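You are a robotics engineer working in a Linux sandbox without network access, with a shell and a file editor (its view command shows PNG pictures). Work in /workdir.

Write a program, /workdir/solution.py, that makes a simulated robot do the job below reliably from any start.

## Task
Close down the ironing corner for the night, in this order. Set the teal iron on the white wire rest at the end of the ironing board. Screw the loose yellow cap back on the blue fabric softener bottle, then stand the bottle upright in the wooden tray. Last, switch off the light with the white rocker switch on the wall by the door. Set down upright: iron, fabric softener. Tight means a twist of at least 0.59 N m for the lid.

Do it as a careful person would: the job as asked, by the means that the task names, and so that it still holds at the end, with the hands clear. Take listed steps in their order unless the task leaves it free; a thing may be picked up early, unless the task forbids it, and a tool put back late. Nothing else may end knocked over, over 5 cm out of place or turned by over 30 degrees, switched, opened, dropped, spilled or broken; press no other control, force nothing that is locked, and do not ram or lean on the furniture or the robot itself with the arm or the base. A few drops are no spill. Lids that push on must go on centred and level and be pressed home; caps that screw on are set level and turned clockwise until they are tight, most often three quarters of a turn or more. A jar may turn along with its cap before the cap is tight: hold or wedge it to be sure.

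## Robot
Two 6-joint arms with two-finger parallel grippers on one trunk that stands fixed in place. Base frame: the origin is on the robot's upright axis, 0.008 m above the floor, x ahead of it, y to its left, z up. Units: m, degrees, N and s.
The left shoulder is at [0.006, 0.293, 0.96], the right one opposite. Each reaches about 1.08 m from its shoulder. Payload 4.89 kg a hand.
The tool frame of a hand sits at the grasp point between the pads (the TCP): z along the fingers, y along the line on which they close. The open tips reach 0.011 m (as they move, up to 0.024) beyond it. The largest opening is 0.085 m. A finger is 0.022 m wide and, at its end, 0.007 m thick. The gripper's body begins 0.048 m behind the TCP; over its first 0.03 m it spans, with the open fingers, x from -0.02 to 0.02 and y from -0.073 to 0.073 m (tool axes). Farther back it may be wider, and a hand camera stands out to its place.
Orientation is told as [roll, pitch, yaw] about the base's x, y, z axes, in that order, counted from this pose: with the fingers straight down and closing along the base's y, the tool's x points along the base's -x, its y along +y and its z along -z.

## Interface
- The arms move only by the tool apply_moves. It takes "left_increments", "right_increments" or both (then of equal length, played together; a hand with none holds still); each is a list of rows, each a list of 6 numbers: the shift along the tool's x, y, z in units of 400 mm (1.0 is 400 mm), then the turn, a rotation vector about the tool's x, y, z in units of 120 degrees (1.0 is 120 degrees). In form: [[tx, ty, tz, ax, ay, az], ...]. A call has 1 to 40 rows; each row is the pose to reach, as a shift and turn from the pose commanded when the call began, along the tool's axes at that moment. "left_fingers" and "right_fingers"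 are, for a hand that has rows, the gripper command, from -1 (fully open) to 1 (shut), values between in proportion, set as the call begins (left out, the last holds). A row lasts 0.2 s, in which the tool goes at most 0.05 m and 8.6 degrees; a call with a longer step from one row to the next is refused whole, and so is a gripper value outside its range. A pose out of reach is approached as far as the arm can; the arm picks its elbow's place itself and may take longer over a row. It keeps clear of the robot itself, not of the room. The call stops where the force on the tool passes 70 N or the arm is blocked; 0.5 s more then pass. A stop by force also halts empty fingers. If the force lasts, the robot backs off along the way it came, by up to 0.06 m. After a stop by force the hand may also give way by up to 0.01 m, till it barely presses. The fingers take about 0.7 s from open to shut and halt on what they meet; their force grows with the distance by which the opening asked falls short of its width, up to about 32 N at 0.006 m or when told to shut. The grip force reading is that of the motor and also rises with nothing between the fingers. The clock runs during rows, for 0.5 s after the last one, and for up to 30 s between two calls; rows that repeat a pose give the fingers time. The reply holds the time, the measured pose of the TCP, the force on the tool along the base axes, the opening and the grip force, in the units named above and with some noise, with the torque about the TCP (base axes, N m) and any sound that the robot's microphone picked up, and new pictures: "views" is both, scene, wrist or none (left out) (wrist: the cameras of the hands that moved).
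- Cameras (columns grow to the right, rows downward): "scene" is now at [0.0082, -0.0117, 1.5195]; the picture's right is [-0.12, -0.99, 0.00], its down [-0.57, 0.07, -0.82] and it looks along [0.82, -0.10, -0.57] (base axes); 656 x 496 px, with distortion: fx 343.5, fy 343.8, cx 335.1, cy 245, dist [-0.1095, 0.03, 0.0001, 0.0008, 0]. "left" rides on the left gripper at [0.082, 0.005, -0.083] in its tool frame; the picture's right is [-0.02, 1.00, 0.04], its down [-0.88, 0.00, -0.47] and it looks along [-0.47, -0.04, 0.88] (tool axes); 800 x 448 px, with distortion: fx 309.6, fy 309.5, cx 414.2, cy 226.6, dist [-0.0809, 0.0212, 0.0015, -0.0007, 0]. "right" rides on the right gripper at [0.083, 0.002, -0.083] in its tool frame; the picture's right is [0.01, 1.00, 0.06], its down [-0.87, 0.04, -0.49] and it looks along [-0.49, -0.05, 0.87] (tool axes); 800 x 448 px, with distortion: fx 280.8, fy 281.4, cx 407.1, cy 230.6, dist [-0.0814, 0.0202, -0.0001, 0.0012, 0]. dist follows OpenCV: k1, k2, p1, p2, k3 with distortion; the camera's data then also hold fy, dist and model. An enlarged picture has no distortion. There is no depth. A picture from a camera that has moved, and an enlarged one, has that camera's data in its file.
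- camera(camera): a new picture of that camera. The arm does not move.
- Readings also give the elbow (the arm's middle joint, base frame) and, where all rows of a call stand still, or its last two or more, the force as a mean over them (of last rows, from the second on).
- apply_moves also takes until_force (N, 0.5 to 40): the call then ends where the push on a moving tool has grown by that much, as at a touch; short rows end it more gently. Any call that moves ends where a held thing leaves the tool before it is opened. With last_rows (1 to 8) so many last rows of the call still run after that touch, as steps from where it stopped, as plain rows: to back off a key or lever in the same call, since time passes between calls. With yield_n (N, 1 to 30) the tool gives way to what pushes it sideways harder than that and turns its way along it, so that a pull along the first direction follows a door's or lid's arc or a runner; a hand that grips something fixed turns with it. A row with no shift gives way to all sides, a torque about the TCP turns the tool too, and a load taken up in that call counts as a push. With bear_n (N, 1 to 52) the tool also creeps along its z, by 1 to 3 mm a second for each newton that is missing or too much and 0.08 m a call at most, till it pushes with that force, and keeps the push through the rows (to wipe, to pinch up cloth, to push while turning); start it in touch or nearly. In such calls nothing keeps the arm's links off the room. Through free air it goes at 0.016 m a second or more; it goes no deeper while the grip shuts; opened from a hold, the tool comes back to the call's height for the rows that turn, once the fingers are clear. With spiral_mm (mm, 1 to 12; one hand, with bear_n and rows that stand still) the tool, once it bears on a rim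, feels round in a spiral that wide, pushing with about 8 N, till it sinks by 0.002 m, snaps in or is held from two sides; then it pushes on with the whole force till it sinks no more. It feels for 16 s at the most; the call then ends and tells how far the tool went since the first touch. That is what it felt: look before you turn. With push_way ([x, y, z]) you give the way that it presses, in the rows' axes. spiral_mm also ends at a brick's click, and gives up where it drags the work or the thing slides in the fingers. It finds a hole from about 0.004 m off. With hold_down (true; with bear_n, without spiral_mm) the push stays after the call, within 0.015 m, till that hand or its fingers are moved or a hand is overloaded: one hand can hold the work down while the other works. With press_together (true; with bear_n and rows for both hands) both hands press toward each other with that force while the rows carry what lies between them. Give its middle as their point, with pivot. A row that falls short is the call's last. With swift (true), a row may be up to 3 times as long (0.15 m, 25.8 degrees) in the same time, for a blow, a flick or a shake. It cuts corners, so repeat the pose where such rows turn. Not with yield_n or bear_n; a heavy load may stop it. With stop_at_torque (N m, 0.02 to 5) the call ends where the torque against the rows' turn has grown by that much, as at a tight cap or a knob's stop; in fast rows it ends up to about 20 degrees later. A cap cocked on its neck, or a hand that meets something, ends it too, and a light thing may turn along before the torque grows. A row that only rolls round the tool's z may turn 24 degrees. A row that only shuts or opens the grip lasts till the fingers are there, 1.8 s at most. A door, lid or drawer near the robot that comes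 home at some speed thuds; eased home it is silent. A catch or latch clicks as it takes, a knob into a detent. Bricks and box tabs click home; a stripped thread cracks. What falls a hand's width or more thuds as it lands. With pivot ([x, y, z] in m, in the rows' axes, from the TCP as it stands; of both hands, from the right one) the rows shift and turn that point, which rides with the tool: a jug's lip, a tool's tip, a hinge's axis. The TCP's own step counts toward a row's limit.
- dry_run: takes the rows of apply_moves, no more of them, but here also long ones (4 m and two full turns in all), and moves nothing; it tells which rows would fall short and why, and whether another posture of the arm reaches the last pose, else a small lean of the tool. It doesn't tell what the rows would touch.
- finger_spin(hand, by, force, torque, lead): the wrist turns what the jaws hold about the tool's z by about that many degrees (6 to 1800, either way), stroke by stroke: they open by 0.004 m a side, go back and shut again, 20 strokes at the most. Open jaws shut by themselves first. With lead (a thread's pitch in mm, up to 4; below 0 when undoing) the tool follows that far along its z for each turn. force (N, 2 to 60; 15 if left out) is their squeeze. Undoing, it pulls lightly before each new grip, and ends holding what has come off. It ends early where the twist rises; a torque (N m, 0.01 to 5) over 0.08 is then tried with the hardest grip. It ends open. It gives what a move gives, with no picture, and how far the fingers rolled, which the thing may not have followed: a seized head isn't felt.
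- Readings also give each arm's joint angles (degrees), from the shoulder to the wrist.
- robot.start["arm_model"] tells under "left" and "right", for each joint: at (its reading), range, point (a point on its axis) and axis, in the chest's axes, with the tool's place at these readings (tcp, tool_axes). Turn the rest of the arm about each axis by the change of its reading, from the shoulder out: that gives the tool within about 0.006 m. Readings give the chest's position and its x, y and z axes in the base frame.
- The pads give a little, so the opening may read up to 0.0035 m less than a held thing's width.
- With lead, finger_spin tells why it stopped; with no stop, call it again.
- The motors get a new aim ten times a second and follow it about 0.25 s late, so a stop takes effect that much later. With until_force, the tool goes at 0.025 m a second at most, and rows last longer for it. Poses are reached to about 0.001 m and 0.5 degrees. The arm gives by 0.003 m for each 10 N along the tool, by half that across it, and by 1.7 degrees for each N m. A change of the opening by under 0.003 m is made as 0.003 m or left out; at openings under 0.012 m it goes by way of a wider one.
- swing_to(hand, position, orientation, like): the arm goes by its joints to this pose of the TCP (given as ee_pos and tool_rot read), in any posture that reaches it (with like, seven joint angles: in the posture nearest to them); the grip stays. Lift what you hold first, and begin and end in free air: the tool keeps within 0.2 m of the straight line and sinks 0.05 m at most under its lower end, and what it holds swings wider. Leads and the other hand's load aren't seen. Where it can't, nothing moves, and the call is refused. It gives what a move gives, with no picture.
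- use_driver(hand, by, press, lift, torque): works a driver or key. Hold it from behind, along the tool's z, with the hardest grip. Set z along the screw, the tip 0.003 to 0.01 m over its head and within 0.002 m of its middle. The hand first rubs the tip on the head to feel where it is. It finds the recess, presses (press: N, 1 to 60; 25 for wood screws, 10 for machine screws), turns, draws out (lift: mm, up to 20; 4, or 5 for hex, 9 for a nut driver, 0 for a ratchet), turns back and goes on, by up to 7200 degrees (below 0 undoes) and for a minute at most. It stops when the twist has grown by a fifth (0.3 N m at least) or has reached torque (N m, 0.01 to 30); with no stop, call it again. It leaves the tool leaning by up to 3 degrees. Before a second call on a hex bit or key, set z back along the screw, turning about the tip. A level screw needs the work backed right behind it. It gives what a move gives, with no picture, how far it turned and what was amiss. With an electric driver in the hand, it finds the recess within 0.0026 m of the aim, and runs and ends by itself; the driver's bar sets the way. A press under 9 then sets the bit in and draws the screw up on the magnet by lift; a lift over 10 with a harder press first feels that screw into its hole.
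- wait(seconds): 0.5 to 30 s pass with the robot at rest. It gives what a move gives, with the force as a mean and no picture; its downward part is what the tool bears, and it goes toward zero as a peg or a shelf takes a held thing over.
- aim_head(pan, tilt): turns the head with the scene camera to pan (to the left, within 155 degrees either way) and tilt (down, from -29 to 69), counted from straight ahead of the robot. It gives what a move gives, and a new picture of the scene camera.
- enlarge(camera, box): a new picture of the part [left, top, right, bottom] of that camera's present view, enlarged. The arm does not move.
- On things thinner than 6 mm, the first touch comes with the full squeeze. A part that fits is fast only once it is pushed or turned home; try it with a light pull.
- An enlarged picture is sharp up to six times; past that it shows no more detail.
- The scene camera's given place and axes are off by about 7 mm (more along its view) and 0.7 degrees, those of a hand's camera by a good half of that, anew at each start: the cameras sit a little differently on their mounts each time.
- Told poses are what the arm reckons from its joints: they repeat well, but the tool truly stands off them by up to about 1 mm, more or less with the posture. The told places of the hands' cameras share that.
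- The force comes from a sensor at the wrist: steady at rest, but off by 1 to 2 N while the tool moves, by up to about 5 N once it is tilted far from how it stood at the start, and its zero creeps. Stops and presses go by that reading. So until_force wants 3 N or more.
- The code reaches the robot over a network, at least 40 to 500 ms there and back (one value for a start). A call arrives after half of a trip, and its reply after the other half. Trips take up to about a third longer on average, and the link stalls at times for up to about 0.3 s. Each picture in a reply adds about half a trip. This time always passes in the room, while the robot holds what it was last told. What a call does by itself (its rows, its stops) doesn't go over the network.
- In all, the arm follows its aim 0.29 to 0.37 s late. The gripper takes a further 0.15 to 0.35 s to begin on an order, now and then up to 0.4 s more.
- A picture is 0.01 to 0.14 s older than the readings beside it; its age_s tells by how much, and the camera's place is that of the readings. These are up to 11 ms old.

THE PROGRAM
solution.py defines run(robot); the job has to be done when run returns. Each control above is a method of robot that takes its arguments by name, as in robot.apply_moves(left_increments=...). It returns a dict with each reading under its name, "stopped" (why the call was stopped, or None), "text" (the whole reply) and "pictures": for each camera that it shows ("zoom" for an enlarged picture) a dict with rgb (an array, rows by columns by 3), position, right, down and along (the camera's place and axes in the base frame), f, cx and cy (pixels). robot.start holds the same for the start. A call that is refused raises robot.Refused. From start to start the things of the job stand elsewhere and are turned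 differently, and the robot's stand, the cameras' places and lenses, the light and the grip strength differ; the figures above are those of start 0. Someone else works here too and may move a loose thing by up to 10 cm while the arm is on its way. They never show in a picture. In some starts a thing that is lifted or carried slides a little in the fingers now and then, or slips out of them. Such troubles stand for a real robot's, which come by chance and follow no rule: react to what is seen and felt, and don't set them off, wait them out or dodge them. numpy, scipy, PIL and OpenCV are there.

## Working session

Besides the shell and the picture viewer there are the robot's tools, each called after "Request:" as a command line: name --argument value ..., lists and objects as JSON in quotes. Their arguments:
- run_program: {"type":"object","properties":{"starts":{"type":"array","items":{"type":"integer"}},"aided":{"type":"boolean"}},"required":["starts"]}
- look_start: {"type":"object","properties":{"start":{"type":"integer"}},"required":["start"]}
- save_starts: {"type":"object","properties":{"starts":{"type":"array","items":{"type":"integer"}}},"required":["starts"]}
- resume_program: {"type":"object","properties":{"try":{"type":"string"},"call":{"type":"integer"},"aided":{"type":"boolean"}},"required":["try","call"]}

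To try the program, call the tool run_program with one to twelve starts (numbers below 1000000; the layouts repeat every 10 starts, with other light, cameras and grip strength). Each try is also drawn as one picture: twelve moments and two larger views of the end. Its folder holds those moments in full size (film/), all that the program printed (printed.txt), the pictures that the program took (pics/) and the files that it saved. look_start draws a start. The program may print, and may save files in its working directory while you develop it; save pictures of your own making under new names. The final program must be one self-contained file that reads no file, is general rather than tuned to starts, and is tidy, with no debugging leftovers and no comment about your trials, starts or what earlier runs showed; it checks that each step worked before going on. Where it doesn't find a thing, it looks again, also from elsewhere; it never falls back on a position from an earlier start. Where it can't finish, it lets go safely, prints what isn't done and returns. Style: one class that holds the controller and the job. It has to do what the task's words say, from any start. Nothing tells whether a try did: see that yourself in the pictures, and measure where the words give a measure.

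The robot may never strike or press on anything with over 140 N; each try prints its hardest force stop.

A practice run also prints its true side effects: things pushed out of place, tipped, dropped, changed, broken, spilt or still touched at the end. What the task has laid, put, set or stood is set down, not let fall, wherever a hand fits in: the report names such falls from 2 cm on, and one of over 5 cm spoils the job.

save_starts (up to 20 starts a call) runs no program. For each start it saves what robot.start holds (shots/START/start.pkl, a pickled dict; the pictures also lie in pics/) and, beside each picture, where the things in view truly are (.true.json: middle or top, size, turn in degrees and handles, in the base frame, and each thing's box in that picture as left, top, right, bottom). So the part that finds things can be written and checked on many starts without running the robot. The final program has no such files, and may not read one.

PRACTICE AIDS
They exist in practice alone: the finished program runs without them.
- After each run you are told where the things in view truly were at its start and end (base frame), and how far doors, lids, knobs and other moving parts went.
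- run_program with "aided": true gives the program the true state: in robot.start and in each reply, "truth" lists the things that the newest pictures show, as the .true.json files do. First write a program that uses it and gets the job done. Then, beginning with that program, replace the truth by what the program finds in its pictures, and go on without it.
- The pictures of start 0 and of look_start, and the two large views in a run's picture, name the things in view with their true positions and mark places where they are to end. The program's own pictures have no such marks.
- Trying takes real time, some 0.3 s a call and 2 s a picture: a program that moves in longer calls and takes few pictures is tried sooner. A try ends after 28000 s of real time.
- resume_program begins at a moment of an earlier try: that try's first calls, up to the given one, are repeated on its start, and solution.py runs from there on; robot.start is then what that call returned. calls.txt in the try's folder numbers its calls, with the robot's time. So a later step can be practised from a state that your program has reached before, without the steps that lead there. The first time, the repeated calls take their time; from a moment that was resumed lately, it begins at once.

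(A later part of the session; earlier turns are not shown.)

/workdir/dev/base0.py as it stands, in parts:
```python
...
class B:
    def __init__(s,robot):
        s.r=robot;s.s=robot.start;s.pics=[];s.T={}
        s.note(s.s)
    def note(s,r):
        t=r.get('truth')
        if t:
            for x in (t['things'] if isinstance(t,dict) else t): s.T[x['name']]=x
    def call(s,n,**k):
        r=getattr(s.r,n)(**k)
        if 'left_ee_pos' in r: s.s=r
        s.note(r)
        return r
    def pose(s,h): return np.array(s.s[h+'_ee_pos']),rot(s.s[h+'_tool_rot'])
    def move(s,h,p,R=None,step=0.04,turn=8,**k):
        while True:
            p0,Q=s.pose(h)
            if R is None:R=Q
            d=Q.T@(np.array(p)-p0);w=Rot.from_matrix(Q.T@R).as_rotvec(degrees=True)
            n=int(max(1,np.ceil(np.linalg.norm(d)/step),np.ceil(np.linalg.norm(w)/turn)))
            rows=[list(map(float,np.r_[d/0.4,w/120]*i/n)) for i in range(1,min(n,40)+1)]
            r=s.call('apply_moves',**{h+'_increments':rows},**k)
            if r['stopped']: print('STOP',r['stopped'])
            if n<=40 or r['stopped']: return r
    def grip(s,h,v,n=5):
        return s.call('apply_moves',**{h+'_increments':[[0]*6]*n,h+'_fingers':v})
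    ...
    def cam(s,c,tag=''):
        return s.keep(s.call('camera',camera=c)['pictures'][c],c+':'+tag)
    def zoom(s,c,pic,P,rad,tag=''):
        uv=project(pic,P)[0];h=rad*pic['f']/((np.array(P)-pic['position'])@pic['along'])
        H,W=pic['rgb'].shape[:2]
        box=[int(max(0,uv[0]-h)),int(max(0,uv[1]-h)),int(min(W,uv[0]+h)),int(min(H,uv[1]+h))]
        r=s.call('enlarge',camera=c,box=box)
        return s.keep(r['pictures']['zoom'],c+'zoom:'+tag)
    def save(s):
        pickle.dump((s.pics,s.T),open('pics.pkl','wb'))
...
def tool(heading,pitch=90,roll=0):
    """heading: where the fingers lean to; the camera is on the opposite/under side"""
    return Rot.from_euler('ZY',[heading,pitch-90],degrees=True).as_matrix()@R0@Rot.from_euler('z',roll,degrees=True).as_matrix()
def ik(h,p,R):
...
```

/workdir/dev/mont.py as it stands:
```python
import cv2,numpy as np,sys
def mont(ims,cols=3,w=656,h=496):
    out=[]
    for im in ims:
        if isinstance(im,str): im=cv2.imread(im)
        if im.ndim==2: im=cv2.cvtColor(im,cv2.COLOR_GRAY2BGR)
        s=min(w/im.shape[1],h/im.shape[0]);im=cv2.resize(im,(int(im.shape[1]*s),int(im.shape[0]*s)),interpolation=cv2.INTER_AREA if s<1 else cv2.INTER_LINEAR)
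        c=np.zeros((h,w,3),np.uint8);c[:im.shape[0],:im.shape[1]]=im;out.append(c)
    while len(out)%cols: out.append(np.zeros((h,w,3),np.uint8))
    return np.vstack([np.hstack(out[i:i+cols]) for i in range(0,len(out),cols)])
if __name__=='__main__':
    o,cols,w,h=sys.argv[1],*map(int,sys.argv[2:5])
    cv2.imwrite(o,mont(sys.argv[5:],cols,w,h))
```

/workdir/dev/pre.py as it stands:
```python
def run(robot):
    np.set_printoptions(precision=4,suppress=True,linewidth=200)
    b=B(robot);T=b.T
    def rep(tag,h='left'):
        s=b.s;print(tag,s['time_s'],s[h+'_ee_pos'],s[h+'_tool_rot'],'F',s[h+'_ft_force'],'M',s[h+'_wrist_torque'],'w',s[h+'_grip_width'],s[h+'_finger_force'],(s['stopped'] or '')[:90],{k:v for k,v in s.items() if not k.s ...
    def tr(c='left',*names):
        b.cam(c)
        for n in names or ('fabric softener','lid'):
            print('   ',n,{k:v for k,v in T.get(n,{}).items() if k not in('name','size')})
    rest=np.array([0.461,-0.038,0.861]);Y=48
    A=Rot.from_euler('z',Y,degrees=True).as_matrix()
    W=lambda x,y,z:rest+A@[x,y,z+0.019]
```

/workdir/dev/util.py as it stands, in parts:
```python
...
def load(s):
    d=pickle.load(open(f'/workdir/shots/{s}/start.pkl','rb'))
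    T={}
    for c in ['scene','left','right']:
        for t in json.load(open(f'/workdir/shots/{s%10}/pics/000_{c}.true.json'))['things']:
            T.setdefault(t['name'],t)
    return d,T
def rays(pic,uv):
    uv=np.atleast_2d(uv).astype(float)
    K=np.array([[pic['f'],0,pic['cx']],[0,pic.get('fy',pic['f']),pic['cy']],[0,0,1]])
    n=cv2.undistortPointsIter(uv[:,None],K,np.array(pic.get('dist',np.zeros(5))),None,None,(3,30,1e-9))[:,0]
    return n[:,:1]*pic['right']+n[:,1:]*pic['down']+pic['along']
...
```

View /workdir/v/a.png

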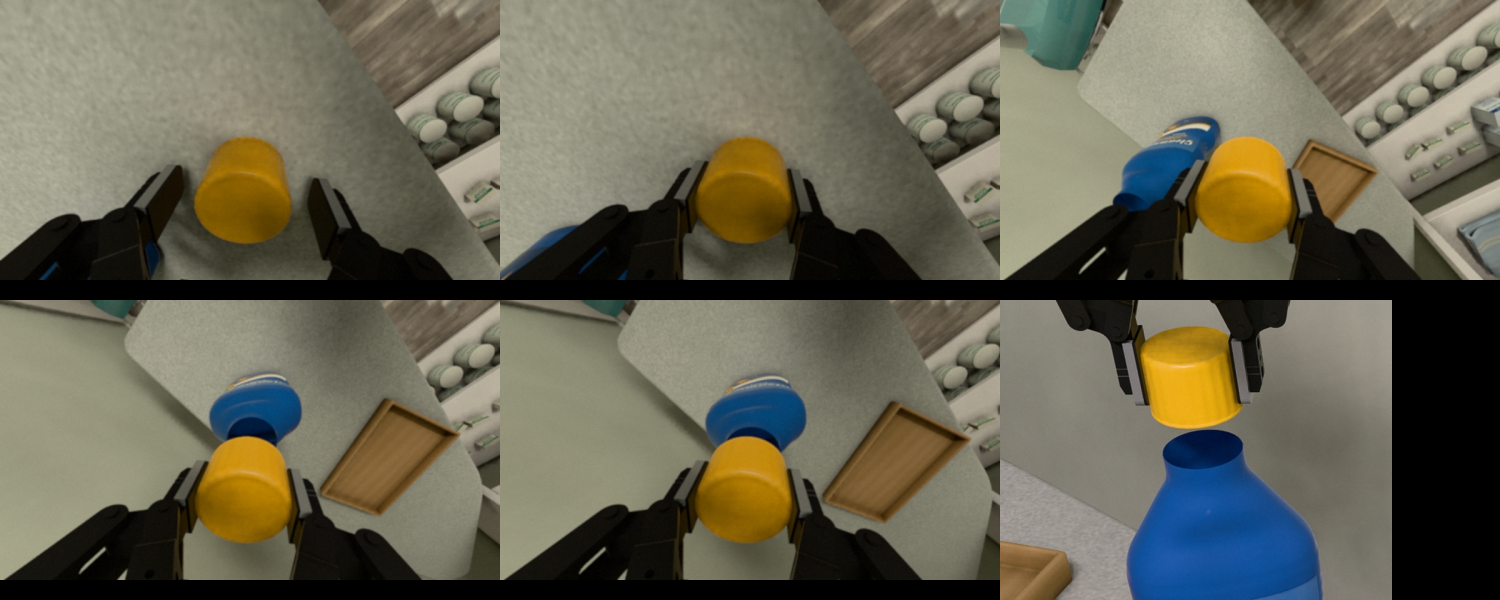

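```bash
cd /workdir; cat > dev/ba_test.py <<'E'
import sys,time,itertools; sys.path.insert(0,'dev')
from util import *
from scipy.optimize import least_squares
np.set_printoptions(precision=2,suppress=True,linewidth=200)
P,T=pickle.load(open('runs/003_start2/pics.pkl','rb'))
d,_=load(2)
for c in ('left','right'):
    p=dict(d['pictures'][c]);p['tag']=c+':start';P.append(p)
names=['left','right','scene']
sift=cv2.SIFT_create(1500,contrastThreshold=0.015)
for p in P:
    p['cam']=[n for n in range(3) if p['tag'].startswith(names[n])][0]
    p['R']=np.c_[p['right'],p['down'],p['along']]
    k,ds=sift.detectAndCompute(cv2.cvtColor(p['rgb'],cv2.COLOR_RGB2GRAY),None)
    r=rays(p,np.array([x.pt for x in k])-0.25);r/=np.linalg.norm(r,axis=1)[:,None]
    p['rays']=r;p['ds']=np.sqrt(ds/ds.sum(1)[:,None])
def match(a,b):
    t=b['position']-a['position'];L=np.linalg.norm(t)
    if L<0.03: return None
    t=t/L
    S=a['ds']@b['ds'].T
    na=np.cross(t,a['rays']);na/=np.linalg.norm(na,axis=1)[:,None]
    S[np.abs(na@b['rays'].T)>0.04]=0
    S[(a['rays']@t)[:,None]<(b['rays']@t)[None]]=0
    j=S.argmax(1);i=np.arange(len(j));top=np.sort(S,1)[:,-2:]
    ok=(S.argmax(0)[j]==i)&((1-top[:,1])<0.5*(1-top[:,0]))
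    return i[ok],j[ok]
def solve(idx,verbose=False):
    M=[]
    for i,j in itertools.combinations(idx,2):
        m=match(P[i],P[j])
        if m is not None and len(m[0])>=8: M.append((P[i],P[j],m))
        if verbose and m is not None: print((i,j,len(m[0])),end=' ')
    def res(x):
        X=x.reshape(3,6);out=[]
        for a,b,(i,j) in M:
            o=[];r=[]
            for p,k in((a,i),(b,j)):
                e=X[p['cam']];o.append(p['position']+p['R']@e[:3]*1e-3)
                r.append(p['rays'][k]@Rot.from_rotvec(p['R']@e[3:],degrees=True).as_matrix().T)
            t=o[1]-o[0];na=np.cross(t,r[0]);nb=np.cross(t,r[1])
            out.append((na*r[1]).sum(1)/np.sqrt((na**2).sum(1)+(nb**2).sum(1))/0.001)
        return np.concatenate(out+[(X/[4,4,4,.5,.5,.5]).ravel()*0.5])
    x=np.zeros(18)
    for fs in(8,3,1): s=least_squares(res,x,loss='cauchy',f_scale=fs);x=s.x
    r=s.fun[:-18];C=np.linalg.inv(s.jac.T@s.jac)
    print(idx,len(r),'med',np.median(abs(r)).round(2),'inl',(abs(r)<2).mean().round(2));print(np.c_[x.reshape(3,6),np.sqrt(np.diag(C)).reshape(3,6)])
t=time.time()
solve([37,38,0,2,4,6,8,14],True);print(time.time()-t)
solve([37,38,0,1,2,3,4,6,8,10,12,14])
solve([23,25,27,29,31,33,35,21,22])
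solve([24,26,28,30,32,34,36])
solve([5,7,9,11,13,1,2,3])
E
python3 dev/ba_test.py
```

```text
(37, 38, 242) (37, 0, 148) (37, 2, 12) (37, 4, 265) (37, 6, 144) (37, 8, 140) (37, 14, 49) (38, 0, 136) (38, 2, 12) (38, 4, 135) (38, 6, 48) (38, 8, 161) (38, 14, 33) (0, 4, 88) (0, 6, 84) (0, 8, 55) (0, 14, 28) (2, 4, 10) (2, 6, 24) (2, 8, 31) (2, 14, 41) (4, 6, 47) (4, 8, 88) (4, 14, 49) (6, 8, 27) (6, 14, 80) (8, 14, 39) [37, 38, 0, 2, 4, 6, 8, 14] 2216 med 1.15 inl 0.64
[[-1.42  6.5   0.47 -0.08  0.    0.55  0.2   0.68  1.39  0.02  0.02  0.04]
 [ 1.55  7.33 -3.2   0.19 -0.16 -0.15  0.66  0.78  1.6   0.03  0.03  0.04]
 [-7.27 -4.07  1.67 -0.46  0.44 -0.21  0.63  1.38  1.6   0.05  0.05  0.04]]
1.4059295654296875
[37, 38, 0, 1, 2, 3, 4, 6, 8, 10, 12, 14] 3587 med 1.18 inl 0.63
[[-1.34  4.47  3.15 -0.12  0.04  0.42  0.15  0.35  0.59  0.02  0.02  0.02]
 [-0.48  5.18  0.78  0.14 -0.05 -0.26  0.34  0.39  0.86  0.02  0.02  0.02]
 [-6.25 -0.16  3.53 -0.38  0.35 -0.28  0.43  0.89  0.93  0.04  0.03  0.03]]
[23, 25, 27, 29, 31, 33, 35, 21, 22] 616 med 1.32 inl 0.56
[[-1.72  4.48  2.55 -0.12  0.17  0.41  0.23  0.31  0.3   0.05  0.04  0.03]
 [ 0.    0.    0.   -0.   -0.   -0.    8.    8.    8.    1.    1.    1.  ]
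 [-2.84 -1.71  4.49 -0.52  0.06 -0.17  2.81  4.26  2.78  0.27  0.21  0.14]]
[24, 26, 28, 30, 32, 34, 36] 813 med 0.39 inl 0.91
[[-1.98  5.62  2.32  0.05  0.11  0.43  0.2   0.16  0.2   0.03  0.03  0.03]
 [ 0.    0.    0.    0.    0.    0.    8.    8.    8.    1.    1.    1.  ]
 [ 0.    0.    0.    0.    0.    0.    8.    8.    8.    1.    1.    1.  ]]
[5, 7, 9, 11, 13, 1, 2, 3] 707 med 0.44 inl 0.75
[[-0.6   4.29  3.27 -0.09 -0.13  0.46  0.28  0.41  0.48  0.04  0.04  0.02]
 [-0.    0.   -0.   -0.   -0.   -0.    8.    8.    8.    1.    1.    1.  ]
 [-6.31  1.13  3.97 -0.31  0.37 -0.18  0.83  1.57  0.95  0.1   0.06  0.06]]
```

```bash
cd /workdir; sed -n '1,/^def solve/p' dev/ba_test.py | head -n -1 > dev/ba2.py; cat >> dev/ba2.py <<'E'
for i in (0,1,2,4,5): print({k:P[i].get(k) for k in('tag','f','fy','cx','cy')},P[i]['rgb'].shape)
def solve(idx):
    M=[]
    for i,j in itertools.combinations(idx,2):
        m=match(P[i],P[j])
        if m is not None and len(m[0])>=8: M.append((P[i],P[j],m))
    def res(x):
        X=x.reshape(3,-1);out=[]
        for a,b,(i,j) in M:
            o=[];r=[]
            for p,k in((a,i),(b,j)):
                e=X[p['cam']];o.append(p['position']+p['R']@e[:3]*1e-3)
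                c=p['rays'][k]@p['R'];c=c/c[:,2:]
                if 'dist' in p: c[:,:2]=c[:,:2]*(1+e[6]*.01+e[7]*.01*(c[:,:2]**2).sum(1)[:,None])+e[8:10]/p['f']
                else: c[:,:2]=c[:,:2]*(1+e[10]*.01)+e[11:13]/300
                c=c@p['R'].T;c/=np.linalg.norm(c,axis=1)[:,None]
                r.append(c@Rot.from_rotvec(p['R']@e[3:6],degrees=True).as_matrix().T)
            t=o[1]-o[0];na=np.cross(t,r[0]);nb=np.cross(t,r[1])
            out.append((na*r[1]).sum(1)/np.sqrt((na**2).sum(1)+(nb**2).sum(1))/0.001)
        return np.concatenate(out+[(X/[4,4,4,.5,.5,.5,1,1,2,2,1,2,2]).ravel()*0.5])
    x=np.zeros(39)
    for fs in(8,3,1): s=least_squares(res,x,loss='cauchy',f_scale=fs,max_nfev=12);x=s.x
    r=s.fun[:-39];C=np.linalg.inv(s.jac.T@s.jac)
    print(idx,len(r),'med',np.median(abs(r)).round(2),'inl',(abs(r)<2).mean().round(2));print(x.reshape(3,-1));print(np.sqrt(np.diag(C)).reshape(3,-1))
solve([i for i in range(39) if i not in(15,16,17,18,19,20,21,22)])
E
time python3 dev/ba2.py
```

```text
{'tag': 'scene:', 'f': 309.2, 'fy': 308.1, 'cx': 332.5, 'cy': 244.1} (496, 656, 3)
{'tag': 'scenezoom:board', 'f': 828.2, 'fy': None, 'cx': 366.1, 'cy': 114.9} (502, 656, 3)
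{'tag': 'scenezoom:board', 'f': 947.6, 'fy': None, 'cx': 585.8, 'cy': 233.6} (502, 656, 3)
{'tag': 'left:v', 'f': 313.6, 'fy': 313.5, 'cx': 399.0, 'cy': 235.7} (448, 800, 3)
{'tag': 'leftzoom:v', 'f': 610.1, 'fy': None, 'cx': 399.4, 'cy': 391.7} (448, 800, 3)
[0, 1, 2, 3, 4, 5, 6, 7, 8, 9, 10, 11, 12, 13, 14, 23, 24, 25, 26, 27, 28, 29, 30, 31, 32, 33, 34, 35, 36, 37, 38] 11592 med 0.99 inl 0.66
[[-1.71  5.23  2.18  0.05  0.    0.38 -0.02 -0.02  0.61  0.77 -0.06  0.41  0.31]
 [-1.95  6.64 -4.59  0.39 -0.07 -0.31 -0.53 -0.02  0.7   0.88  0.    0.   -0.  ]
 [-3.2  -4.36 -1.85 -0.18  0.13 -0.19 -0.48  0.14  0.72  2.96 -0.48  0.14  2.4 ]]
[[0.06 0.08 0.14 0.02 0.02 0.01 0.04 0.04 0.11 0.15 0.04 0.1  0.14]
 [0.26 0.3  0.76 0.06 0.06 0.02 0.11 0.08 0.38 0.37 2.   4.   4.  ]
 [0.5  0.46 1.48 0.09 0.08 0.02 0.18 0.14 0.49 0.52 0.21 0.46 0.5 ]]
real	0m50.898s
user	0m57.945s
sys	0m0.428s
```

```bash
cd /workdir; python3 - <<'E'
s=open('dev/base0.py').read()
s=s.replace("s.note(s.s)\n","s.note(s.s);s.aim={h:s.pose(h) for h in('left','right')}\n")
s=s.replace("p0,Q=s.pose(h)\n","p0,Q=s.aim[h]\n")
s=s.replace("            if r['stopped']: print('STOP',r['stopped'])\n","""            f=min(n,40)/n
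            if r['stopped']:
                print('STOP',r['stopped']);f=np.clip((s.pose(h)[0]-p0)@(Q@d)/max(d@d,1e-12),0,1)
            s.aim[h]=(p0+Q@d*f,Q@Rot.from_rotvec(w*f,degrees=True).as_matrix())
""")
open('dev/base0.py','w').write(s)
E
cat dev/base0.py dev/pre.py > solution.py; cat >> solution.py <<'E'
    bp=np.array([0.707,0.156,0.88]);cp=np.array([0.613,0.282,0.88])
    # bottle yaw -75 (=105) -> 28 : turn by -77
    R=tool(15,50);g=bp+[0,0,0.248]
    b.move('left',g+[0,0,0.07]-R[:,2]*0.07,R)
    b.move('left',g-R[:,2]*0.07,R);tr()
    b.move('left',g,R,step=0.015);b.grip('left',1,5);rep('neck')
    b.move('left',g+[0,0,0.012],R,step=0.004);rep('lift');tr()
    w=W(0.23,0.05,0);R=tool(15-77,50);g=w+[0,0,0.248]
    b.move('left',g+[0,0,0.012],R,step=0.02,turn=5);rep('there');tr()
    b.move('left',g-[0,0,0.01],R,step=0.002,until_force=10);rep('down');tr()
    b.grip('left',-1,3);b.move('left',g-R[:,2]*0.07);tr()
    b.move('left',cp+[0,0,0.32],tool(-10))
    Rr=tool(28,35);u=Rr[:,2]*[1,1,0];u/=np.linalg.norm(u);g=w+[0,0,0.145]-0.02*u
    print(ik('right',g,Rr),w)
    b.move('right',g-0.1*u+[0,0,0.12],Rr)
    b.move('right',g-0.08*u+[0,0,0.02],Rr);tr('right')
    b.move('right',g,Rr,step=0.005,until_force=4);rep('at','right');tr('right')
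    b.grip('right',1,5);rep('hold','right');tr('scene')
    b.move('left',cp+[0,0,0.026],tool(-10),step=0.03)
    b.grip('left',1,5);rep('cap');tr()
    b.move('left',cp+[0,0,0.31]);
    b.move('left',w+[0,0,0.31]);b.call('wait',seconds=0.5);rep('cap over');tr()
    b.save()
E
```

```text
(no output)
```

Request:
resume_program --try "003_start2" --call 63 --aided true

```text
start 2: the program ran to its end; ended at 103 s after 29 calls; force stops 0; side effects: fabric softener is still touched; fabric softener/cap is still touched; picture: runs/006_start2/film.png
truly, at the start (base frame, m): iron middle [0.524, 0.119, 0.955], turned -57.0 degrees; ironing board iron rest top [0.461, -0.038, 0.861], turned 48.0 degrees; fabric softener middle [0.707, 0.156, 1.011], turned -75.0 degrees; guest amenity tray top [0.842, 0.442, 0.886], turned -18.0 degrees; laundry light switch middle [0.663, -0.382, 1.201], turned to 12.0 degrees (shut -12.0, open 12.0); iron heat dial middle [0.532, 0.107, 0.959], turned to 0.0 degrees (shut 0.0, open 270.0)
truly, at the end (base frame, m): iron middle [0.457, -0.042, 0.937], turned -42.0 degrees; fabric softener middle [0.577, 0.167, 1.011], turned -152.0 degrees; guest amenity tray top [0.842, 0.442, 0.886], turned -18.0 degrees; laundry light switch middle [0.663, -0.382, 1.201], turned to 12.0 degrees (shut -12.0, open 12.0); lid middle [0.579, 0.166, 1.182], turned 48.0 degrees; iron heat dial middle [0.468, -0.052, 0.94], turned to 0.0 degrees (shut 0.0, open 270.0); ironing board middle [0.833, 0.378, 0.439], turned 48.0 degrees; guest amenity tray middle [0.842, 0.442, 0.893], turned -18.0 degrees
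truly, parts that move: laundry light switch turns from -12 (shut) to 12 (open) degrees: 12 at the start, 12 to 12 on the way, 12 at the end; iron heat dial turns from 0 (shut) to 270 (open) degrees: 0 at the start, 0 to 0 on the way, 0 at the end
78, 0.167, 1.023], 'yaw': -152.0, 'tilt': 0, 'foot_top_z': [0.891, 1.155]}
    lid {'centre': [0.613, 0.282, 0.898], 'yaw': 48.0, 'tilt': 0, 'foot_top_z': [0.88, 0.916]}
STOP stopped in row 10 (left hand): the force on the tool changed by as much as was asked; the commanded pose now lies on the row's line, as far along as the tool got
down 75.7 [0.5771, 0.1675, 1.1289] [-0.2, -40.2, -61.7] F [-1.5, -1.6, -6.9] M [-0.14, -0.21, 0.18] w 0.042 33.9 stopped in row 10 (left hand): the force on the tool changed by as much as was asked; the  
    fabric softener {'centre': [0.578, 0.167, 1.011], 'yaw': -152.0, 'tilt': 0, 'foot_top_z': [0.88, 1.143]}
    lid {'centre': [0.613, 0.282, 0.898], 'yaw': 48.0, 'tilt': 0, 'foot_top_z': [0.88, 0.916]}
    fabric softener {'centre': [0.577, 0.166, 1.011], 'yaw': -152.0, 'tilt': 0, 'foot_top_z': [0.88, 1.143]}
    lid {'centre': [0.613, 0.282, 0.898], 'yaw': 48.0, 'tilt': 0, 'foot_top_z': [0.88, 0.916]}
[ 42.8218  28.979    0.     100.4507 183.5135 102.096    8.6304] [0.5777 0.1664 0.88  ]
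    fabric softener {'centre': [0.577, 0.166, 1.011], 'yaw': -152.0, 'tilt': 0, 'foot_top_z': [0.88, 1.143]}
    lid {'centre': [0.613, 0.282, 0.898], 'yaw': 48.0, 'tilt': 0, 'foot_top_z': [0.88, 0.916]}
at 90.0 [0.5594, 0.1567, 1.0247] [-0.1, -55.1, 27.9] F [-2.0, 1.5, 3.4] M [-0.31, 0.24, -0.24] w 0.0853 0.1  
    fabric softener {'centre': [0.577, 0.166, 1.011], 'yaw': -152.0, 'tilt': 0, 'foot_top_z': [0.88, 1.143]}
    lid {'centre': [0.613, 0.282, 0.898], 'yaw': 48.0, 'tilt': 0, 'foot_top_z': [0.88, 0.916]}
hold 92.3 [0.5593, 0.1569, 1.0253] [-0.3, -55.1, 28.3] F [-2.0, -1.3, 3.3] M [-0.34, 0.2, -0.22] w 0.0636 34.4  
    fabric softener {'centre': [0.577, 0.167, 1.011], 'yaw': -152.0, 'tilt': 0, 'foot_top_z': [0.88, 1.143]}
    lid {'centre': [0.613, 0.282, 0.898], 'yaw': 48.0, 'tilt': 0, 'foot_top_z': [0.88, 0.916]}
cap 97.6 [0.6114, 0.2826, 0.9059] [0.1, 0.3, -9.8] F [0.0, 0.7, -0.4] M [-0.11, 0.0, 0.01] w 0.0496 34.3  
    fabric softener {'centre': [0.577, 0.167, 1.011], 'yaw': -152.0, 'tilt': 0, 'foot_top_z': [0.88, 1.143]}
    lid {'centre': [0.613, 0.282, 0.898], 'yaw': 48.0, 'tilt': 0, 'foot_top_z': [0.88, 0.916]}
cap over 102.5 [0.5782, 0.1667, 1.1903] [0.1, 0.3, -9.8] F [0.2, 0.7, -0.2] M [-0.11, 0.02, 0.0] w 0.0496 34.0  
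    fabric softener {'centre': [0.577, 0.167, 1.011], 'yaw': -152.0, 'tilt': 0, 'foot_top_z': [0.88, 1.143]}
    lid {'centre': [0.579, 0.166, 1.182], 'yaw': 48.0, 'tilt': 0, 'foot_top_z': [1.164, 1.2]}
```

```bash
cd /workdir; R=$(ls -d runs/* | tail -1); cut -c1-170 $R/printed.txt | grep -v "^STOP\|lid"; tail -3 $R/calls.txt; python3 dev/mont.py v/a.png 3 500 380 $(ls $R/pics/*.png | tail -5) $R/film/11*
```

```text
    fabric softener {'centre': [0.707, 0.156, 1.011], 'yaw': -75.0, 'tilt': 0, 'foot_top_z': [0.88, 1.143]}
neck 67.5 [0.7067, 0.1568, 1.1285] [0.0, -39.8, 15.0] F [0.9, -1.1, 1.2] M [0.19, 0.07, 0.13] w 0.042 33.8  
lift 68.9 [0.7072, 0.1564, 1.1405] [0.1, -39.8, 15.0] F [0.5, -1.2, -7.6] M [0.05, 0.18, 0.13] w 0.042 34.1  
    fabric softener {'centre': [0.707, 0.156, 1.023], 'yaw': -75.0, 'tilt': 0, 'foot_top_z': [0.892, 1.155]}
there 72.9 [0.5778, 0.1675, 1.141] [-0.2, -40.0, -61.7] F [-0.8, -0.7, -9.5] M [-0.02, -0.06, 0.13] w 0.042 34.2  
    fabric softener {'centre': [0.578, 0.167, 1.023], 'yaw': -152.0, 'tilt': 0, 'foot_top_z': [0.891, 1.155]}
down 75.7 [0.5771, 0.1675, 1.1289] [-0.2, -40.2, -61.7] F [-1.5, -1.6, -6.9] M [-0.14, -0.21, 0.18] w 0.042 33.9 stopped in row 10 (left hand): the force on the tool chan
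    fabric softener {'centre': [0.578, 0.167, 1.011], 'yaw': -152.0, 'tilt': 0, 'foot_top_z': [0.88, 1.143]}
    fabric softener {'centre': [0.577, 0.166, 1.011], 'yaw': -152.0, 'tilt': 0, 'foot_top_z': [0.88, 1.143]}
[ 42.8218  28.979    0.     100.4507 183.5135 102.096    8.6304] [0.5777 0.1664 0.88  ]
    fabric softener {'centre': [0.577, 0.166, 1.011], 'yaw': -152.0, 'tilt': 0, 'foot_top_z': [0.88, 1.143]}
at 90.0 [0.5594, 0.1567, 1.0247] [-0.1, -55.1, 27.9] F [-2.0, 1.5, 3.4] M [-0.31, 0.24, -0.24] w 0.0853 0.1  
    fabric softener {'centre': [0.577, 0.166, 1.011], 'yaw': -152.0, 'tilt': 0, 'foot_top_z': [0.88, 1.143]}
hold 92.3 [0.5593, 0.1569, 1.0253] [-0.3, -55.1, 28.3] F [-2.0, -1.3, 3.3] M [-0.34, 0.2, -0.22] w 0.0636 34.4  
    fabric softener {'centre': [0.577, 0.167, 1.011], 'yaw': -152.0, 'tilt': 0, 'foot_top_z': [0.88, 1.143]}
cap 97.6 [0.6114, 0.2826, 0.9059] [0.1, 0.3, -9.8] F [0.0, 0.7, -0.4] M [-0.11, 0.0, 0.01] w 0.0496 34.3  
    fabric softener {'centre': [0.577, 0.167, 1.011], 'yaw': -152.0, 'tilt': 0, 'foot_top_z': [0.88, 1.143]}
cap over 102.5 [0.5782, 0.1667, 1.1903] [0.1, 0.3, -9.8] F [0.2, 0.7, -0.2] M [-0.11, 0.02, 0.0] w 0.0496 34.0  
    fabric softener {'centre': [0.577, 0.167, 1.011], 'yaw': -152.0, 'tilt': 0, 'foot_top_z': [0.88, 1.143]}
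90 101.5 s apply_moves
91 102.5 s wait
92 102.6 s camera
```

View /workdir/v/a.png

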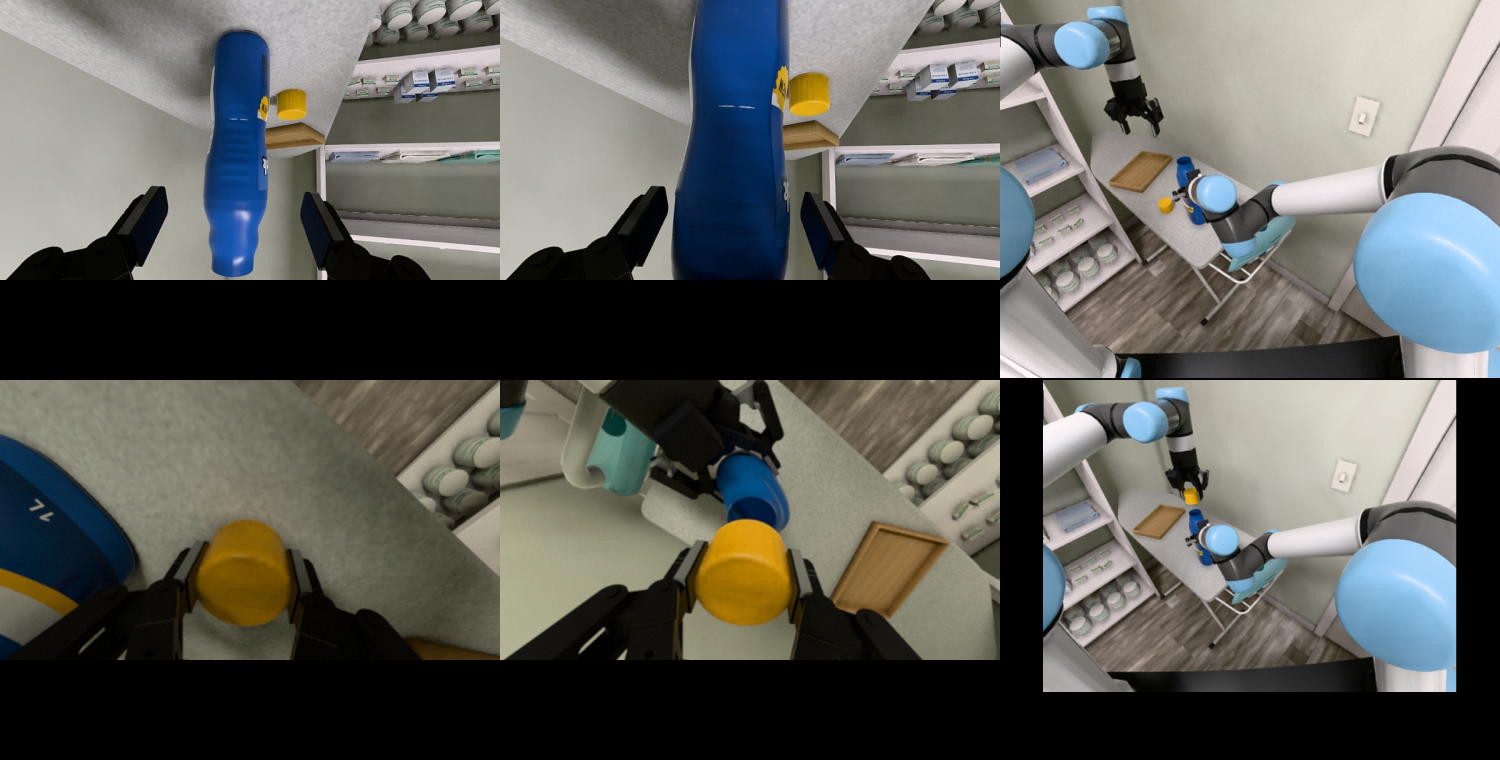

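```bash
cd /workdir; cat dev/base0.py dev/pre.py > solution.py; cat >> solution.py <<'E'
    w=W(0.23,0.05,0)
    b.move('left',w+[0,0,0.295],tool(-10))
    b.move('left',w+[0,0,0.24],step=0.002,until_force=4);rep('cap on');tr()
    r=b.call('apply_moves',left_increments=[[0]*6]*5,bear_n=10,spiral_mm=5);rep('spiral');print([l for l in r['text'].split('\n') if not l.startswith(('left_','right_'))]);tr()
    r=b.call('finger_spin',hand='left',by=900,force=15,torque=0.7,lead=3);rep('spin');print(r['text']);tr()
    b.save()
E
```

```text
(no output)
```

Request:
resume_program --try "006_start2" --call 92 --aided true

```text
start 2: the program ran to its end; ended at 142 s after 7 calls; force stops 0; side effects: fabric softener is still touched; picture: runs/007_start2/film.png
truly, at the start (base frame, m): iron middle [0.524, 0.119, 0.955], turned -57.0 degrees; ironing board iron rest top [0.461, -0.038, 0.861], turned 48.0 degrees; fabric softener middle [0.707, 0.156, 1.011], turned -75.0 degrees; guest amenity tray top [0.842, 0.442, 0.886], turned -18.0 degrees; laundry light switch middle [0.663, -0.382, 1.201], turned to 12.0 degrees (shut -12.0, open 12.0); iron heat dial middle [0.532, 0.107, 0.959], turned to 0.0 degrees (shut 0.0, open 270.0)
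truly, at the end (base frame, m): iron middle [0.457, -0.042, 0.937], turned -42.0 degrees; fabric softener middle [0.58, 0.169, 1.011], turned -155.0 degrees; guest amenity tray top [0.842, 0.442, 0.886], turned -18.0 degrees; laundry light switch middle [0.663, -0.382, 1.201], turned to 12.0 degrees (shut -12.0, open 12.0); lid middle [0.581, 0.168, 1.128], turned 137.0 degrees; iron heat dial middle [0.468, -0.052, 0.94], turned to 0.0 degrees (shut 0.0, open 270.0); ironing board middle [0.833, 0.378, 0.439], turned 48.0 degrees; guest amenity tray middle [0.842, 0.442, 0.893], turned -18.0 degrees
truly, parts that move: laundry light switch turns from -12 (shut) to 12 (open) degrees: 12 at the start, 12 to 12 on the way, 12 at the end; iron heat dial turns from 0 (shut) to 270 (open) degrees: 0 at the start, 0 to 0 on the way, 0 at the end
nd): the force on the tool changed by as much as was asked; the c 
    fabric softener {'centre': [0.577, 0.167, 1.011], 'yaw': -152.0, 'tilt': 0, 'foot_top_z': [0.88, 1.143]}
    lid {'centre': [0.579, 0.166, 1.161], 'yaw': 47.0, 'tilt': 1, 'foot_top_z': [1.143, 1.179]}
spiral 113.8 [0.5762, 0.1675, 1.1393] [-0.2, 0.1, -10.3] F [-1.1, 0.0, 1.1] M [-0.08, -0.08, -0.01] w 0.0496 34.2 stopped in row 5 (left hand): it sank and bears again, or is held from two sides; the comm {'the left tool went since the first touch': [-0.0017, 0.0011, -0.0298]}
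['time_s: 113.8', "left joints allow a turn about the tool's z of: [170.0, -170.0]", 'the left tool went since the first touch: [-0.0017, 0.0011, -0.0298]', 'chest position: [0.0, -0.0001, 0.96]', 'chest axes: [[1.0, 0.0, 0.0], [0.0, 1.0, 0.0], [0.0, 0.0, 1.0]]', 'head pan, tilt: [-3.2, 40.8]', 'stopped in row 5 (left hand): it sank and bears again, or is held from two sides; the commanded pose is now the measured one']
    fabric softener {'centre': [0.578, 0.167, 1.011], 'yaw': -151.0, 'tilt': 0, 'foot_top_z': [0.88, 1.143]}
    lid {'centre': [0.577, 0.167, 1.131], 'yaw': 48.0, 'tilt': 0, 'foot_top_z': [1.113, 1.149]}
spin 142.1 [0.5781, 0.1672, 1.1371] [-0.1, 0.9, -36.9] F [-0.5, 0.7, -0.2] M [-0.11, -0.07, 0.01] w 0.0732 0.1 the twist at the wrist rose to the torque asked for {'fingers rolled': 250.0, 'strokes': 4}
time_s: 142.1
left_ee_pos: [0.5781, 0.1672, 1.1371]
left_tool_rot: [-0.1, 0.9, -36.9]
left_ft_force: [-0.5, 0.7, -0.2]
left_mean force: [-0.19, 1.04, -0.07]
left_wrist_torque: [-0.11, -0.07, 0.01]
left_grip_width: 0.0732
left_finger_force: 0.1
left_joint angles: [12.6, 9.8, 0.0, 79.9, 88.9, 90.2, -24.3]
left_elbow: [0.129, 0.3969, 1.3792]
right_ee_pos: [0.5583, 0.1568, 1.0253]
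right_tool_rot: [0.3, -54.9, 27.8]
right_ft_force: [-4.5, 1.1, 3.7]
right_mean force: [-4.99, 0.73, 3.72]
right_wrist_torque: [-0.32, 0.31, -0.21]
right_grip_width: 0.0631
right_finger_force: 32.9
right_joint angles: [42.8, 28.8, 0.0, 100.7, 183.5, 101.9, 8.7]
right_elbow: [0.2051, -0.2761, 1.332]
chest position: [-0.0001, -0.0001, 0.96]
chest axes: [[1.0, 0.0, 0.0001], [0.0, 1.0, 0.0], [-0.0001, 0.0, 1.0]]
head pan, tilt: [-3.2, 40.8]
fingers rolled: 250.0
strokes: 4
stopped: the twist at the wrist rose to the torque asked for
    fabric softener {'centre': [0.58, 0.169, 1.011], 'yaw': -155.0, 'tilt': 0, 'foot_top_z': [0.88, 1.143]}
    lid {'centre': [0.581, 0.168, 1.128], 'yaw': 137.0, 'tilt': 0, 'foot_top_z': [1.11, 1.147]}
```

```bash
cd /workdir; R=$(ls -d runs/* | tail -1); cut -c1-700 $R/printed.txt | head -12
```

```text
STOP stopped in row 6 (left hand): the force on the tool changed by as much as was asked; the commanded pose now lies on the row's line, as far along as the tool got
cap on 105.2 [0.578, 0.1661, 1.1692] [0.2, -0.2, -10.3] F [-0.4, 0.0, 0.5] M [-0.01, -0.05, 0.01] w 0.0496 35.1 stopped in row 6 (left hand): the force on the tool changed by as much as was asked; the c 
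    fabric softener {'centre': [0.577, 0.167, 1.011], 'yaw': -152.0, 'tilt': 0, 'foot_top_z': [0.88, 1.143]}
    lid {'centre': [0.579, 0.166, 1.161], 'yaw': 47.0, 'tilt': 1, 'foot_top_z': [1.143, 1.179]}
spiral 113.8 [0.5762, 0.1675, 1.1393] [-0.2, 0.1, -10.3] F [-1.1, 0.0, 1.1] M [-0.08, -0.08, -0.01] w 0.0496 34.2 stopped in row 5 (left hand): it sank and bears again, or is held from two sides; the comm {'the left tool went since the first touch': [-0.0017, 0.0011, -0.0298]}
['time_s: 113.8', "left joints allow a turn about the tool's z of: [170.0, -170.0]", 'the left tool went since the first touch: [-0.0017, 0.0011, -0.0298]', 'chest position: [0.0, -0.0001, 0.96]', 'chest axes: [[1.0, 0.0, 0.0], [0.0, 1.0, 0.0], [0.0, 0.0, 1.0]]', 'head pan, tilt: [-3.2, 40.8]', 'stopped in row 5 (left hand): it sank and bears again, or is held from two sides; the commanded pose is now the measured one']
    fabric softener {'centre': [0.578, 0.167, 1.011], 'yaw': -151.0, 'tilt': 0, 'foot_top_z': [0.88, 1.143]}
    lid {'centre': [0.577, 0.167, 1.131], 'yaw': 48.0, 'tilt': 0, 'foot_top_z': [1.113, 1.149]}
spin 142.1 [0.5781, 0.1672, 1.1371] [-0.1, 0.9, -36.9] F [-0.5, 0.7, -0.2] M [-0.11, -0.07, 0.01] w 0.0732 0.1 the twist at the wrist rose to the torque asked for {'fingers rolled': 250.0, 'strokes': 4}
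time_s: 142.1
left_ee_pos: [0.5781, 0.1672, 1.1371]
left_tool_rot: [-0.1, 0.9, -36.9]
```

```bash
cd /workdir; cat dev/base0.py dev/pre.py > solution.py; cat >> solution.py <<'E'
    p=np.array([0.5805,0.1685,1.1371]);H=-37
    b.move('left',p,tool(H));b.call('wait',seconds=0.5);rep('free')
    b.grip('left',1,5);rep('grip')
    def short(d):
        s=b.s;print(d,s['left_tool_rot'][2],'Mz',s['left_wrist_torque'][2],'F',s['left_ft_force'],'R',s['right_wrist_torque'][2],s['right_ft_force'],s['right_grip_width'],{k:v for k,v in s.items() if 'sound' in k or 'heard' in k})
    for d in (2,4,6,8,10,12,15,20,30):
        b.move('left',p,tool(H+d),turn=2);short(d)
    tr()
    for d in (20,15,10,5,0,-3,-6,-9,-12,-15,-18,-21,-24,-28,-32):
        b.move('left',p,tool(H+d),turn=2);short(d)
        if d in(-9,-18): tr()
    tr()
    b.save()
E
```

```text
(no output)
```

Request:
resume_program --try "007_start2" --call 99 --aided true

```text
start 2: the program ran to its end; ended at 175 s after 31 calls; force stops 0; side effects: fabric softener is still touched; fabric softener/cap is still touched; picture: runs/008_start2/film.png
truly, at the start (base frame, m): iron middle [0.524, 0.119, 0.955], turned -57.0 degrees; ironing board iron rest top [0.461, -0.038, 0.861], turned 48.0 degrees; fabric softener middle [0.707, 0.156, 1.011], turned -75.0 degrees; guest amenity tray top [0.842, 0.442, 0.886], turned -18.0 degrees; laundry light switch middle [0.663, -0.382, 1.201], turned to 12.0 degrees (shut -12.0, open 12.0); iron heat dial middle [0.532, 0.107, 0.959], turned to 0.0 degrees (shut 0.0, open 270.0)
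truly, at the end (base frame, m): iron middle [0.457, -0.042, 0.937], turned -42.0 degrees; fabric softener middle [0.585, 0.165, 1.012], turned -159.0 degrees; guest amenity tray top [0.842, 0.442, 0.886], turned -18.0 degrees; laundry light switch middle [0.663, -0.382, 1.201], turned to 12.0 degrees (shut -12.0, open 12.0); lid middle [0.585, 0.164, 1.129], turned 129.0 degrees; iron heat dial middle [0.468, -0.052, 0.94], turned to 0.0 degrees (shut 0.0, open 270.0); ironing board middle [0.833, 0.378, 0.439], turned 48.0 degrees; guest amenity tray middle [0.842, 0.442, 0.893], turned -18.0 degrees
truly, parts that move: laundry light switch turns from -12 (shut) to 12 (open) degrees: 12 at the start, 12 to 12 on the way, 12 at the end; iron heat dial turns from 0 (shut) to 270 (open) degrees: 0 at the start, 0 to 0 on the way, 0 at the end
-0.7, 0.8, 0.2] R 0.22 [-3.8, -0.1, 3.9] 0.0631 {}
4 -34.5 Mz -0.77 F [0.0, 1.1, -0.2] R 0.36 [-4.2, -1.6, 3.8] 0.0629 {}
6 -32.8 Mz -0.86 F [0.8, 2.3, 0.1] R 0.45 [-4.9, -2.6, 3.7] 0.0629 {}
8 -30.9 Mz -0.93 F [1.6, 2.3, -0.3] R 0.56 [-5.3, -2.6, 3.2] 0.0624 {}
10 -29.1 Mz -0.99 F [1.1, 4.3, -0.2] R 0.6 [-4.9, -3.9, 3.6] 0.0624 {}
12 -27.1 Mz -1.07 F [0.8, 3.9, 0.6] R 0.66 [-4.3, -4.4, 3.5] 0.0629 {}
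15 -24.2 Mz -1.09 F [0.6, 3.9, 0.1] R 0.66 [-4.4, -3.8, 3.3] 0.0629 {}
20 -18.7 Mz -0.84 F [0.0, 3.8, 0.0] R 0.49 [-4.4, -3.4, 3.3] 0.0629 {}
30 -7.9 Mz -0.32 F [0.7, 1.6, 0.0] R 0.05 [-4.6, 0.2, 3.4] 0.0629 {}
    fabric softener {'centre': [0.581, 0.17, 1.011], 'yaw': -148.0, 'tilt': 1, 'foot_top_z': [0.879, 1.143]}
    lid {'centre': [0.582, 0.169, 1.129], 'yaw': 164.0, 'tilt': 1, 'foot_top_z': [1.11, 1.147]}
20 -15.9 Mz 0.6 F [1.8, 0.5, -0.1] R -0.74 [-4.6, 2.5, 3.8] 0.0629 {}
15 -20.8 Mz 0.72 F [3.7, 1.0, -0.3] R -0.89 [-5.4, 2.1, 3.5] 0.0624 {}
10 -25.5 Mz 0.79 F [3.9, 2.1, 0.0] R -1.03 [-5.8, 0.6, 3.4] 0.0624 {}
5 -30.8 Mz 0.79 F [4.4, 1.8, 0.0] R -1.0 [-6.5, -0.3, 3.9] 0.0624 {}
0 -35.4 Mz 0.89 F [4.5, 3.1, 0.2] R -1.1 [-6.0, -2.3, 3.6] 0.0624 {}
-3 -38.5 Mz 0.95 F [4.1, 3.0, 0.1] R -1.16 [-5.9, -2.5, 3.0] 0.0624 {}
-6 -41.1 Mz 1.05 F [4.9, 3.4, 0.0] R -1.25 [-7.2, -3.8, 2.9] 0.0624 {}
-9 -44.1 Mz 1.13 F [4.2, 3.2, 0.5] R -1.3 [-7.1, -3.9, 3.4] 0.0624 {}
    fabric softener {'centre': [0.584, 0.168, 1.011], 'yaw': -158.0, 'tilt': 0, 'foot_top_z': [0.88, 1.143]}
    lid {'centre': [0.584, 0.168, 1.128], 'yaw': 137.0, 'tilt': 0, 'foot_top_z': [1.11, 1.146]}
-12 -46.9 Mz 1.12 F [4.5, 2.9, 0.2] R -1.25 [-6.6, -3.8, 3.2] 0.0624 {}
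-15 -50.0 Mz 1.13 F [3.8, 3.1, -0.3] R -1.31 [-6.8, -3.4, 3.2] 0.0624 {}
-18 -52.7 Mz 1.3 F [4.3, 2.7, 0.0] R -1.5 [-7.0, -2.8, 2.9] 0.0624 {}
    fabric softener {'centre': [0.584, 0.167, 1.011], 'yaw': -159.0, 'tilt': 0, 'foot_top_z': [0.88, 1.143]}
    lid {'centre': [0.584, 0.167, 1.128], 'yaw': 129.0, 'tilt': 0, 'foot_top_z': [1.11, 1.146]}
-21 -56.0 Mz 1.09 F [3.6, 5.8, 0.5] R -1.41 [-6.4, -4.6, 3.4] 0.0624 {}
-24 -59.3 Mz 1.06 F [3.4, 7.4, 0.1] R -1.43 [-7.0, -6.5, 3.4] 0.0624 {}
-28 -63.3 Mz 1.02 F [2.4, 8.1, 0.0] R -1.4 [-6.2, -7.8, 3.6] 0.0624 {}
-32 -67.5 Mz 0.88 F [2.4, 9.6, 0.8] R -1.33 [-6.6, -9.9, 3.4] 0.0624 {}
    fabric softener {'centre': [0.585, 0.165, 1.012], 'yaw': -159.0, 'tilt': 1, 'foot_top_z': [0.879, 1.144]}
    lid {'centre': [0.585, 0.164, 1.129], 'yaw': 129.0, 'tilt': 1, 'foot_top_z': [1.11, 1.147]}
```

```bash
cd /workdir; R=$(ls -d runs/* | tail -1); cut -c1-200 $R/printed.txt | head -20
```

```text
free 144.1 [0.5801, 0.1688, 1.1369] [0.0, -0.3, -36.9] F [-0.4, 0.3, -0.2] M [-0.05, -0.06, 0.01] w 0.0732 0.0  
grip 146.4 [0.5799, 0.1688, 1.1371] [-0.1, -0.3, -37.0] F [-0.2, 0.1, 0.1] M [-0.06, -0.06, 0.01] w 0.0491 35.0  
2 -36.2 Mz -0.46 F [-0.7, 0.8, 0.2] R 0.22 [-3.8, -0.1, 3.9] 0.0631 {}
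4 -34.5 Mz -0.77 F [0.0, 1.1, -0.2] R 0.36 [-4.2, -1.6, 3.8] 0.0629 {}
6 -32.8 Mz -0.86 F [0.8, 2.3, 0.1] R 0.45 [-4.9, -2.6, 3.7] 0.0629 {}
8 -30.9 Mz -0.93 F [1.6, 2.3, -0.3] R 0.56 [-5.3, -2.6, 3.2] 0.0624 {}
10 -29.1 Mz -0.99 F [1.1, 4.3, -0.2] R 0.6 [-4.9, -3.9, 3.6] 0.0624 {}
12 -27.1 Mz -1.07 F [0.8, 3.9, 0.6] R 0.66 [-4.3, -4.4, 3.5] 0.0629 {}
15 -24.2 Mz -1.09 F [0.6, 3.9, 0.1] R 0.66 [-4.4, -3.8, 3.3] 0.0629 {}
20 -18.7 Mz -0.84 F [0.0, 3.8, 0.0] R 0.49 [-4.4, -3.4, 3.3] 0.0629 {}
30 -7.9 Mz -0.32 F [0.7, 1.6, 0.0] R 0.05 [-4.6, 0.2, 3.4] 0.0629 {}
    fabric softener {'centre': [0.581, 0.17, 1.011], 'yaw': -148.0, 'tilt': 1, 'foot_top_z': [0.879, 1.143]}
    lid {'centre': [0.582, 0.169, 1.129], 'yaw': 164.0, 'tilt': 1, 'foot_top_z': [1.11, 1.147]}
20 -15.9 Mz 0.6 F [1.8, 0.5, -0.1] R -0.74 [-4.6, 2.5, 3.8] 0.0629 {}
15 -20.8 Mz 0.72 F [3.7, 1.0, -0.3] R -0.89 [-5.4, 2.1, 3.5] 0.0624 {}
10 -25.5 Mz 0.79 F [3.9, 2.1, 0.0] R -1.03 [-5.8, 0.6, 3.4] 0.0624 {}
5 -30.8 Mz 0.79 F [4.4, 1.8, 0.0] R -1.0 [-6.5, -0.3, 3.9] 0.0624 {}
0 -35.4 Mz 0.89 F [4.5, 3.1, 0.2] R -1.1 [-6.0, -2.3, 3.6] 0.0624 {}
-3 -38.5 Mz 0.95 F [4.1, 3.0, 0.1] R -1.16 [-5.9, -2.5, 3.0] 0.0624 {}
-6 -41.1 Mz 1.05 F [4.9, 3.4, 0.0] R -1.25 [-7.2, -3.8, 2.9] 0.0624 {}
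```

```bash
cd /workdir; cat dev/base0.py dev/pre.py > solution.py; cat >> solution.py <<'E'
    b.move('left',[0.35,0.3,1.4])
    pv=np.array([0.665,-0.383,1.2]);n=A[:,1]
    sc=b.cam('scene');b.zoom('scene',sc,pv,0.1)
    R=tool(Y-90,25);edge=R@[-0.011,0,0.024]
    at=lambda d:pv+[0,0,-0.009]+n*d-edge
    print(ik('right',at(0.12),R),ik('right',at(0.0),R))
    b.move('right',at(0.12)+[0,0,0.05],R,right_fingers=1);b.cam('right')
    b.move('right',at(0.06),R);p=b.cam('right');b.zoom('right',p,pv,0.08)
    b.move('right',at(0.03),R);p=b.cam('right');rep('before','right')
    for d in (0.014,0.012,0.010,0.008,0.006,0.004,0.002):
        r=b.move('right',at(d),R,step=0.002);rep(d,'right')
        if np.linalg.norm(b.s['right_ft_force'])>25: break
    b.move('right',at(0.06),R);p=b.cam('right');b.zoom('right',p,pv,0.08)
    print(T['laundry light switch'])
    b.cam('scene')
    for p in b.pics: print(p['tag'],p['rgb'].mean())
    b.save()
E
```

```text
(no output)
```

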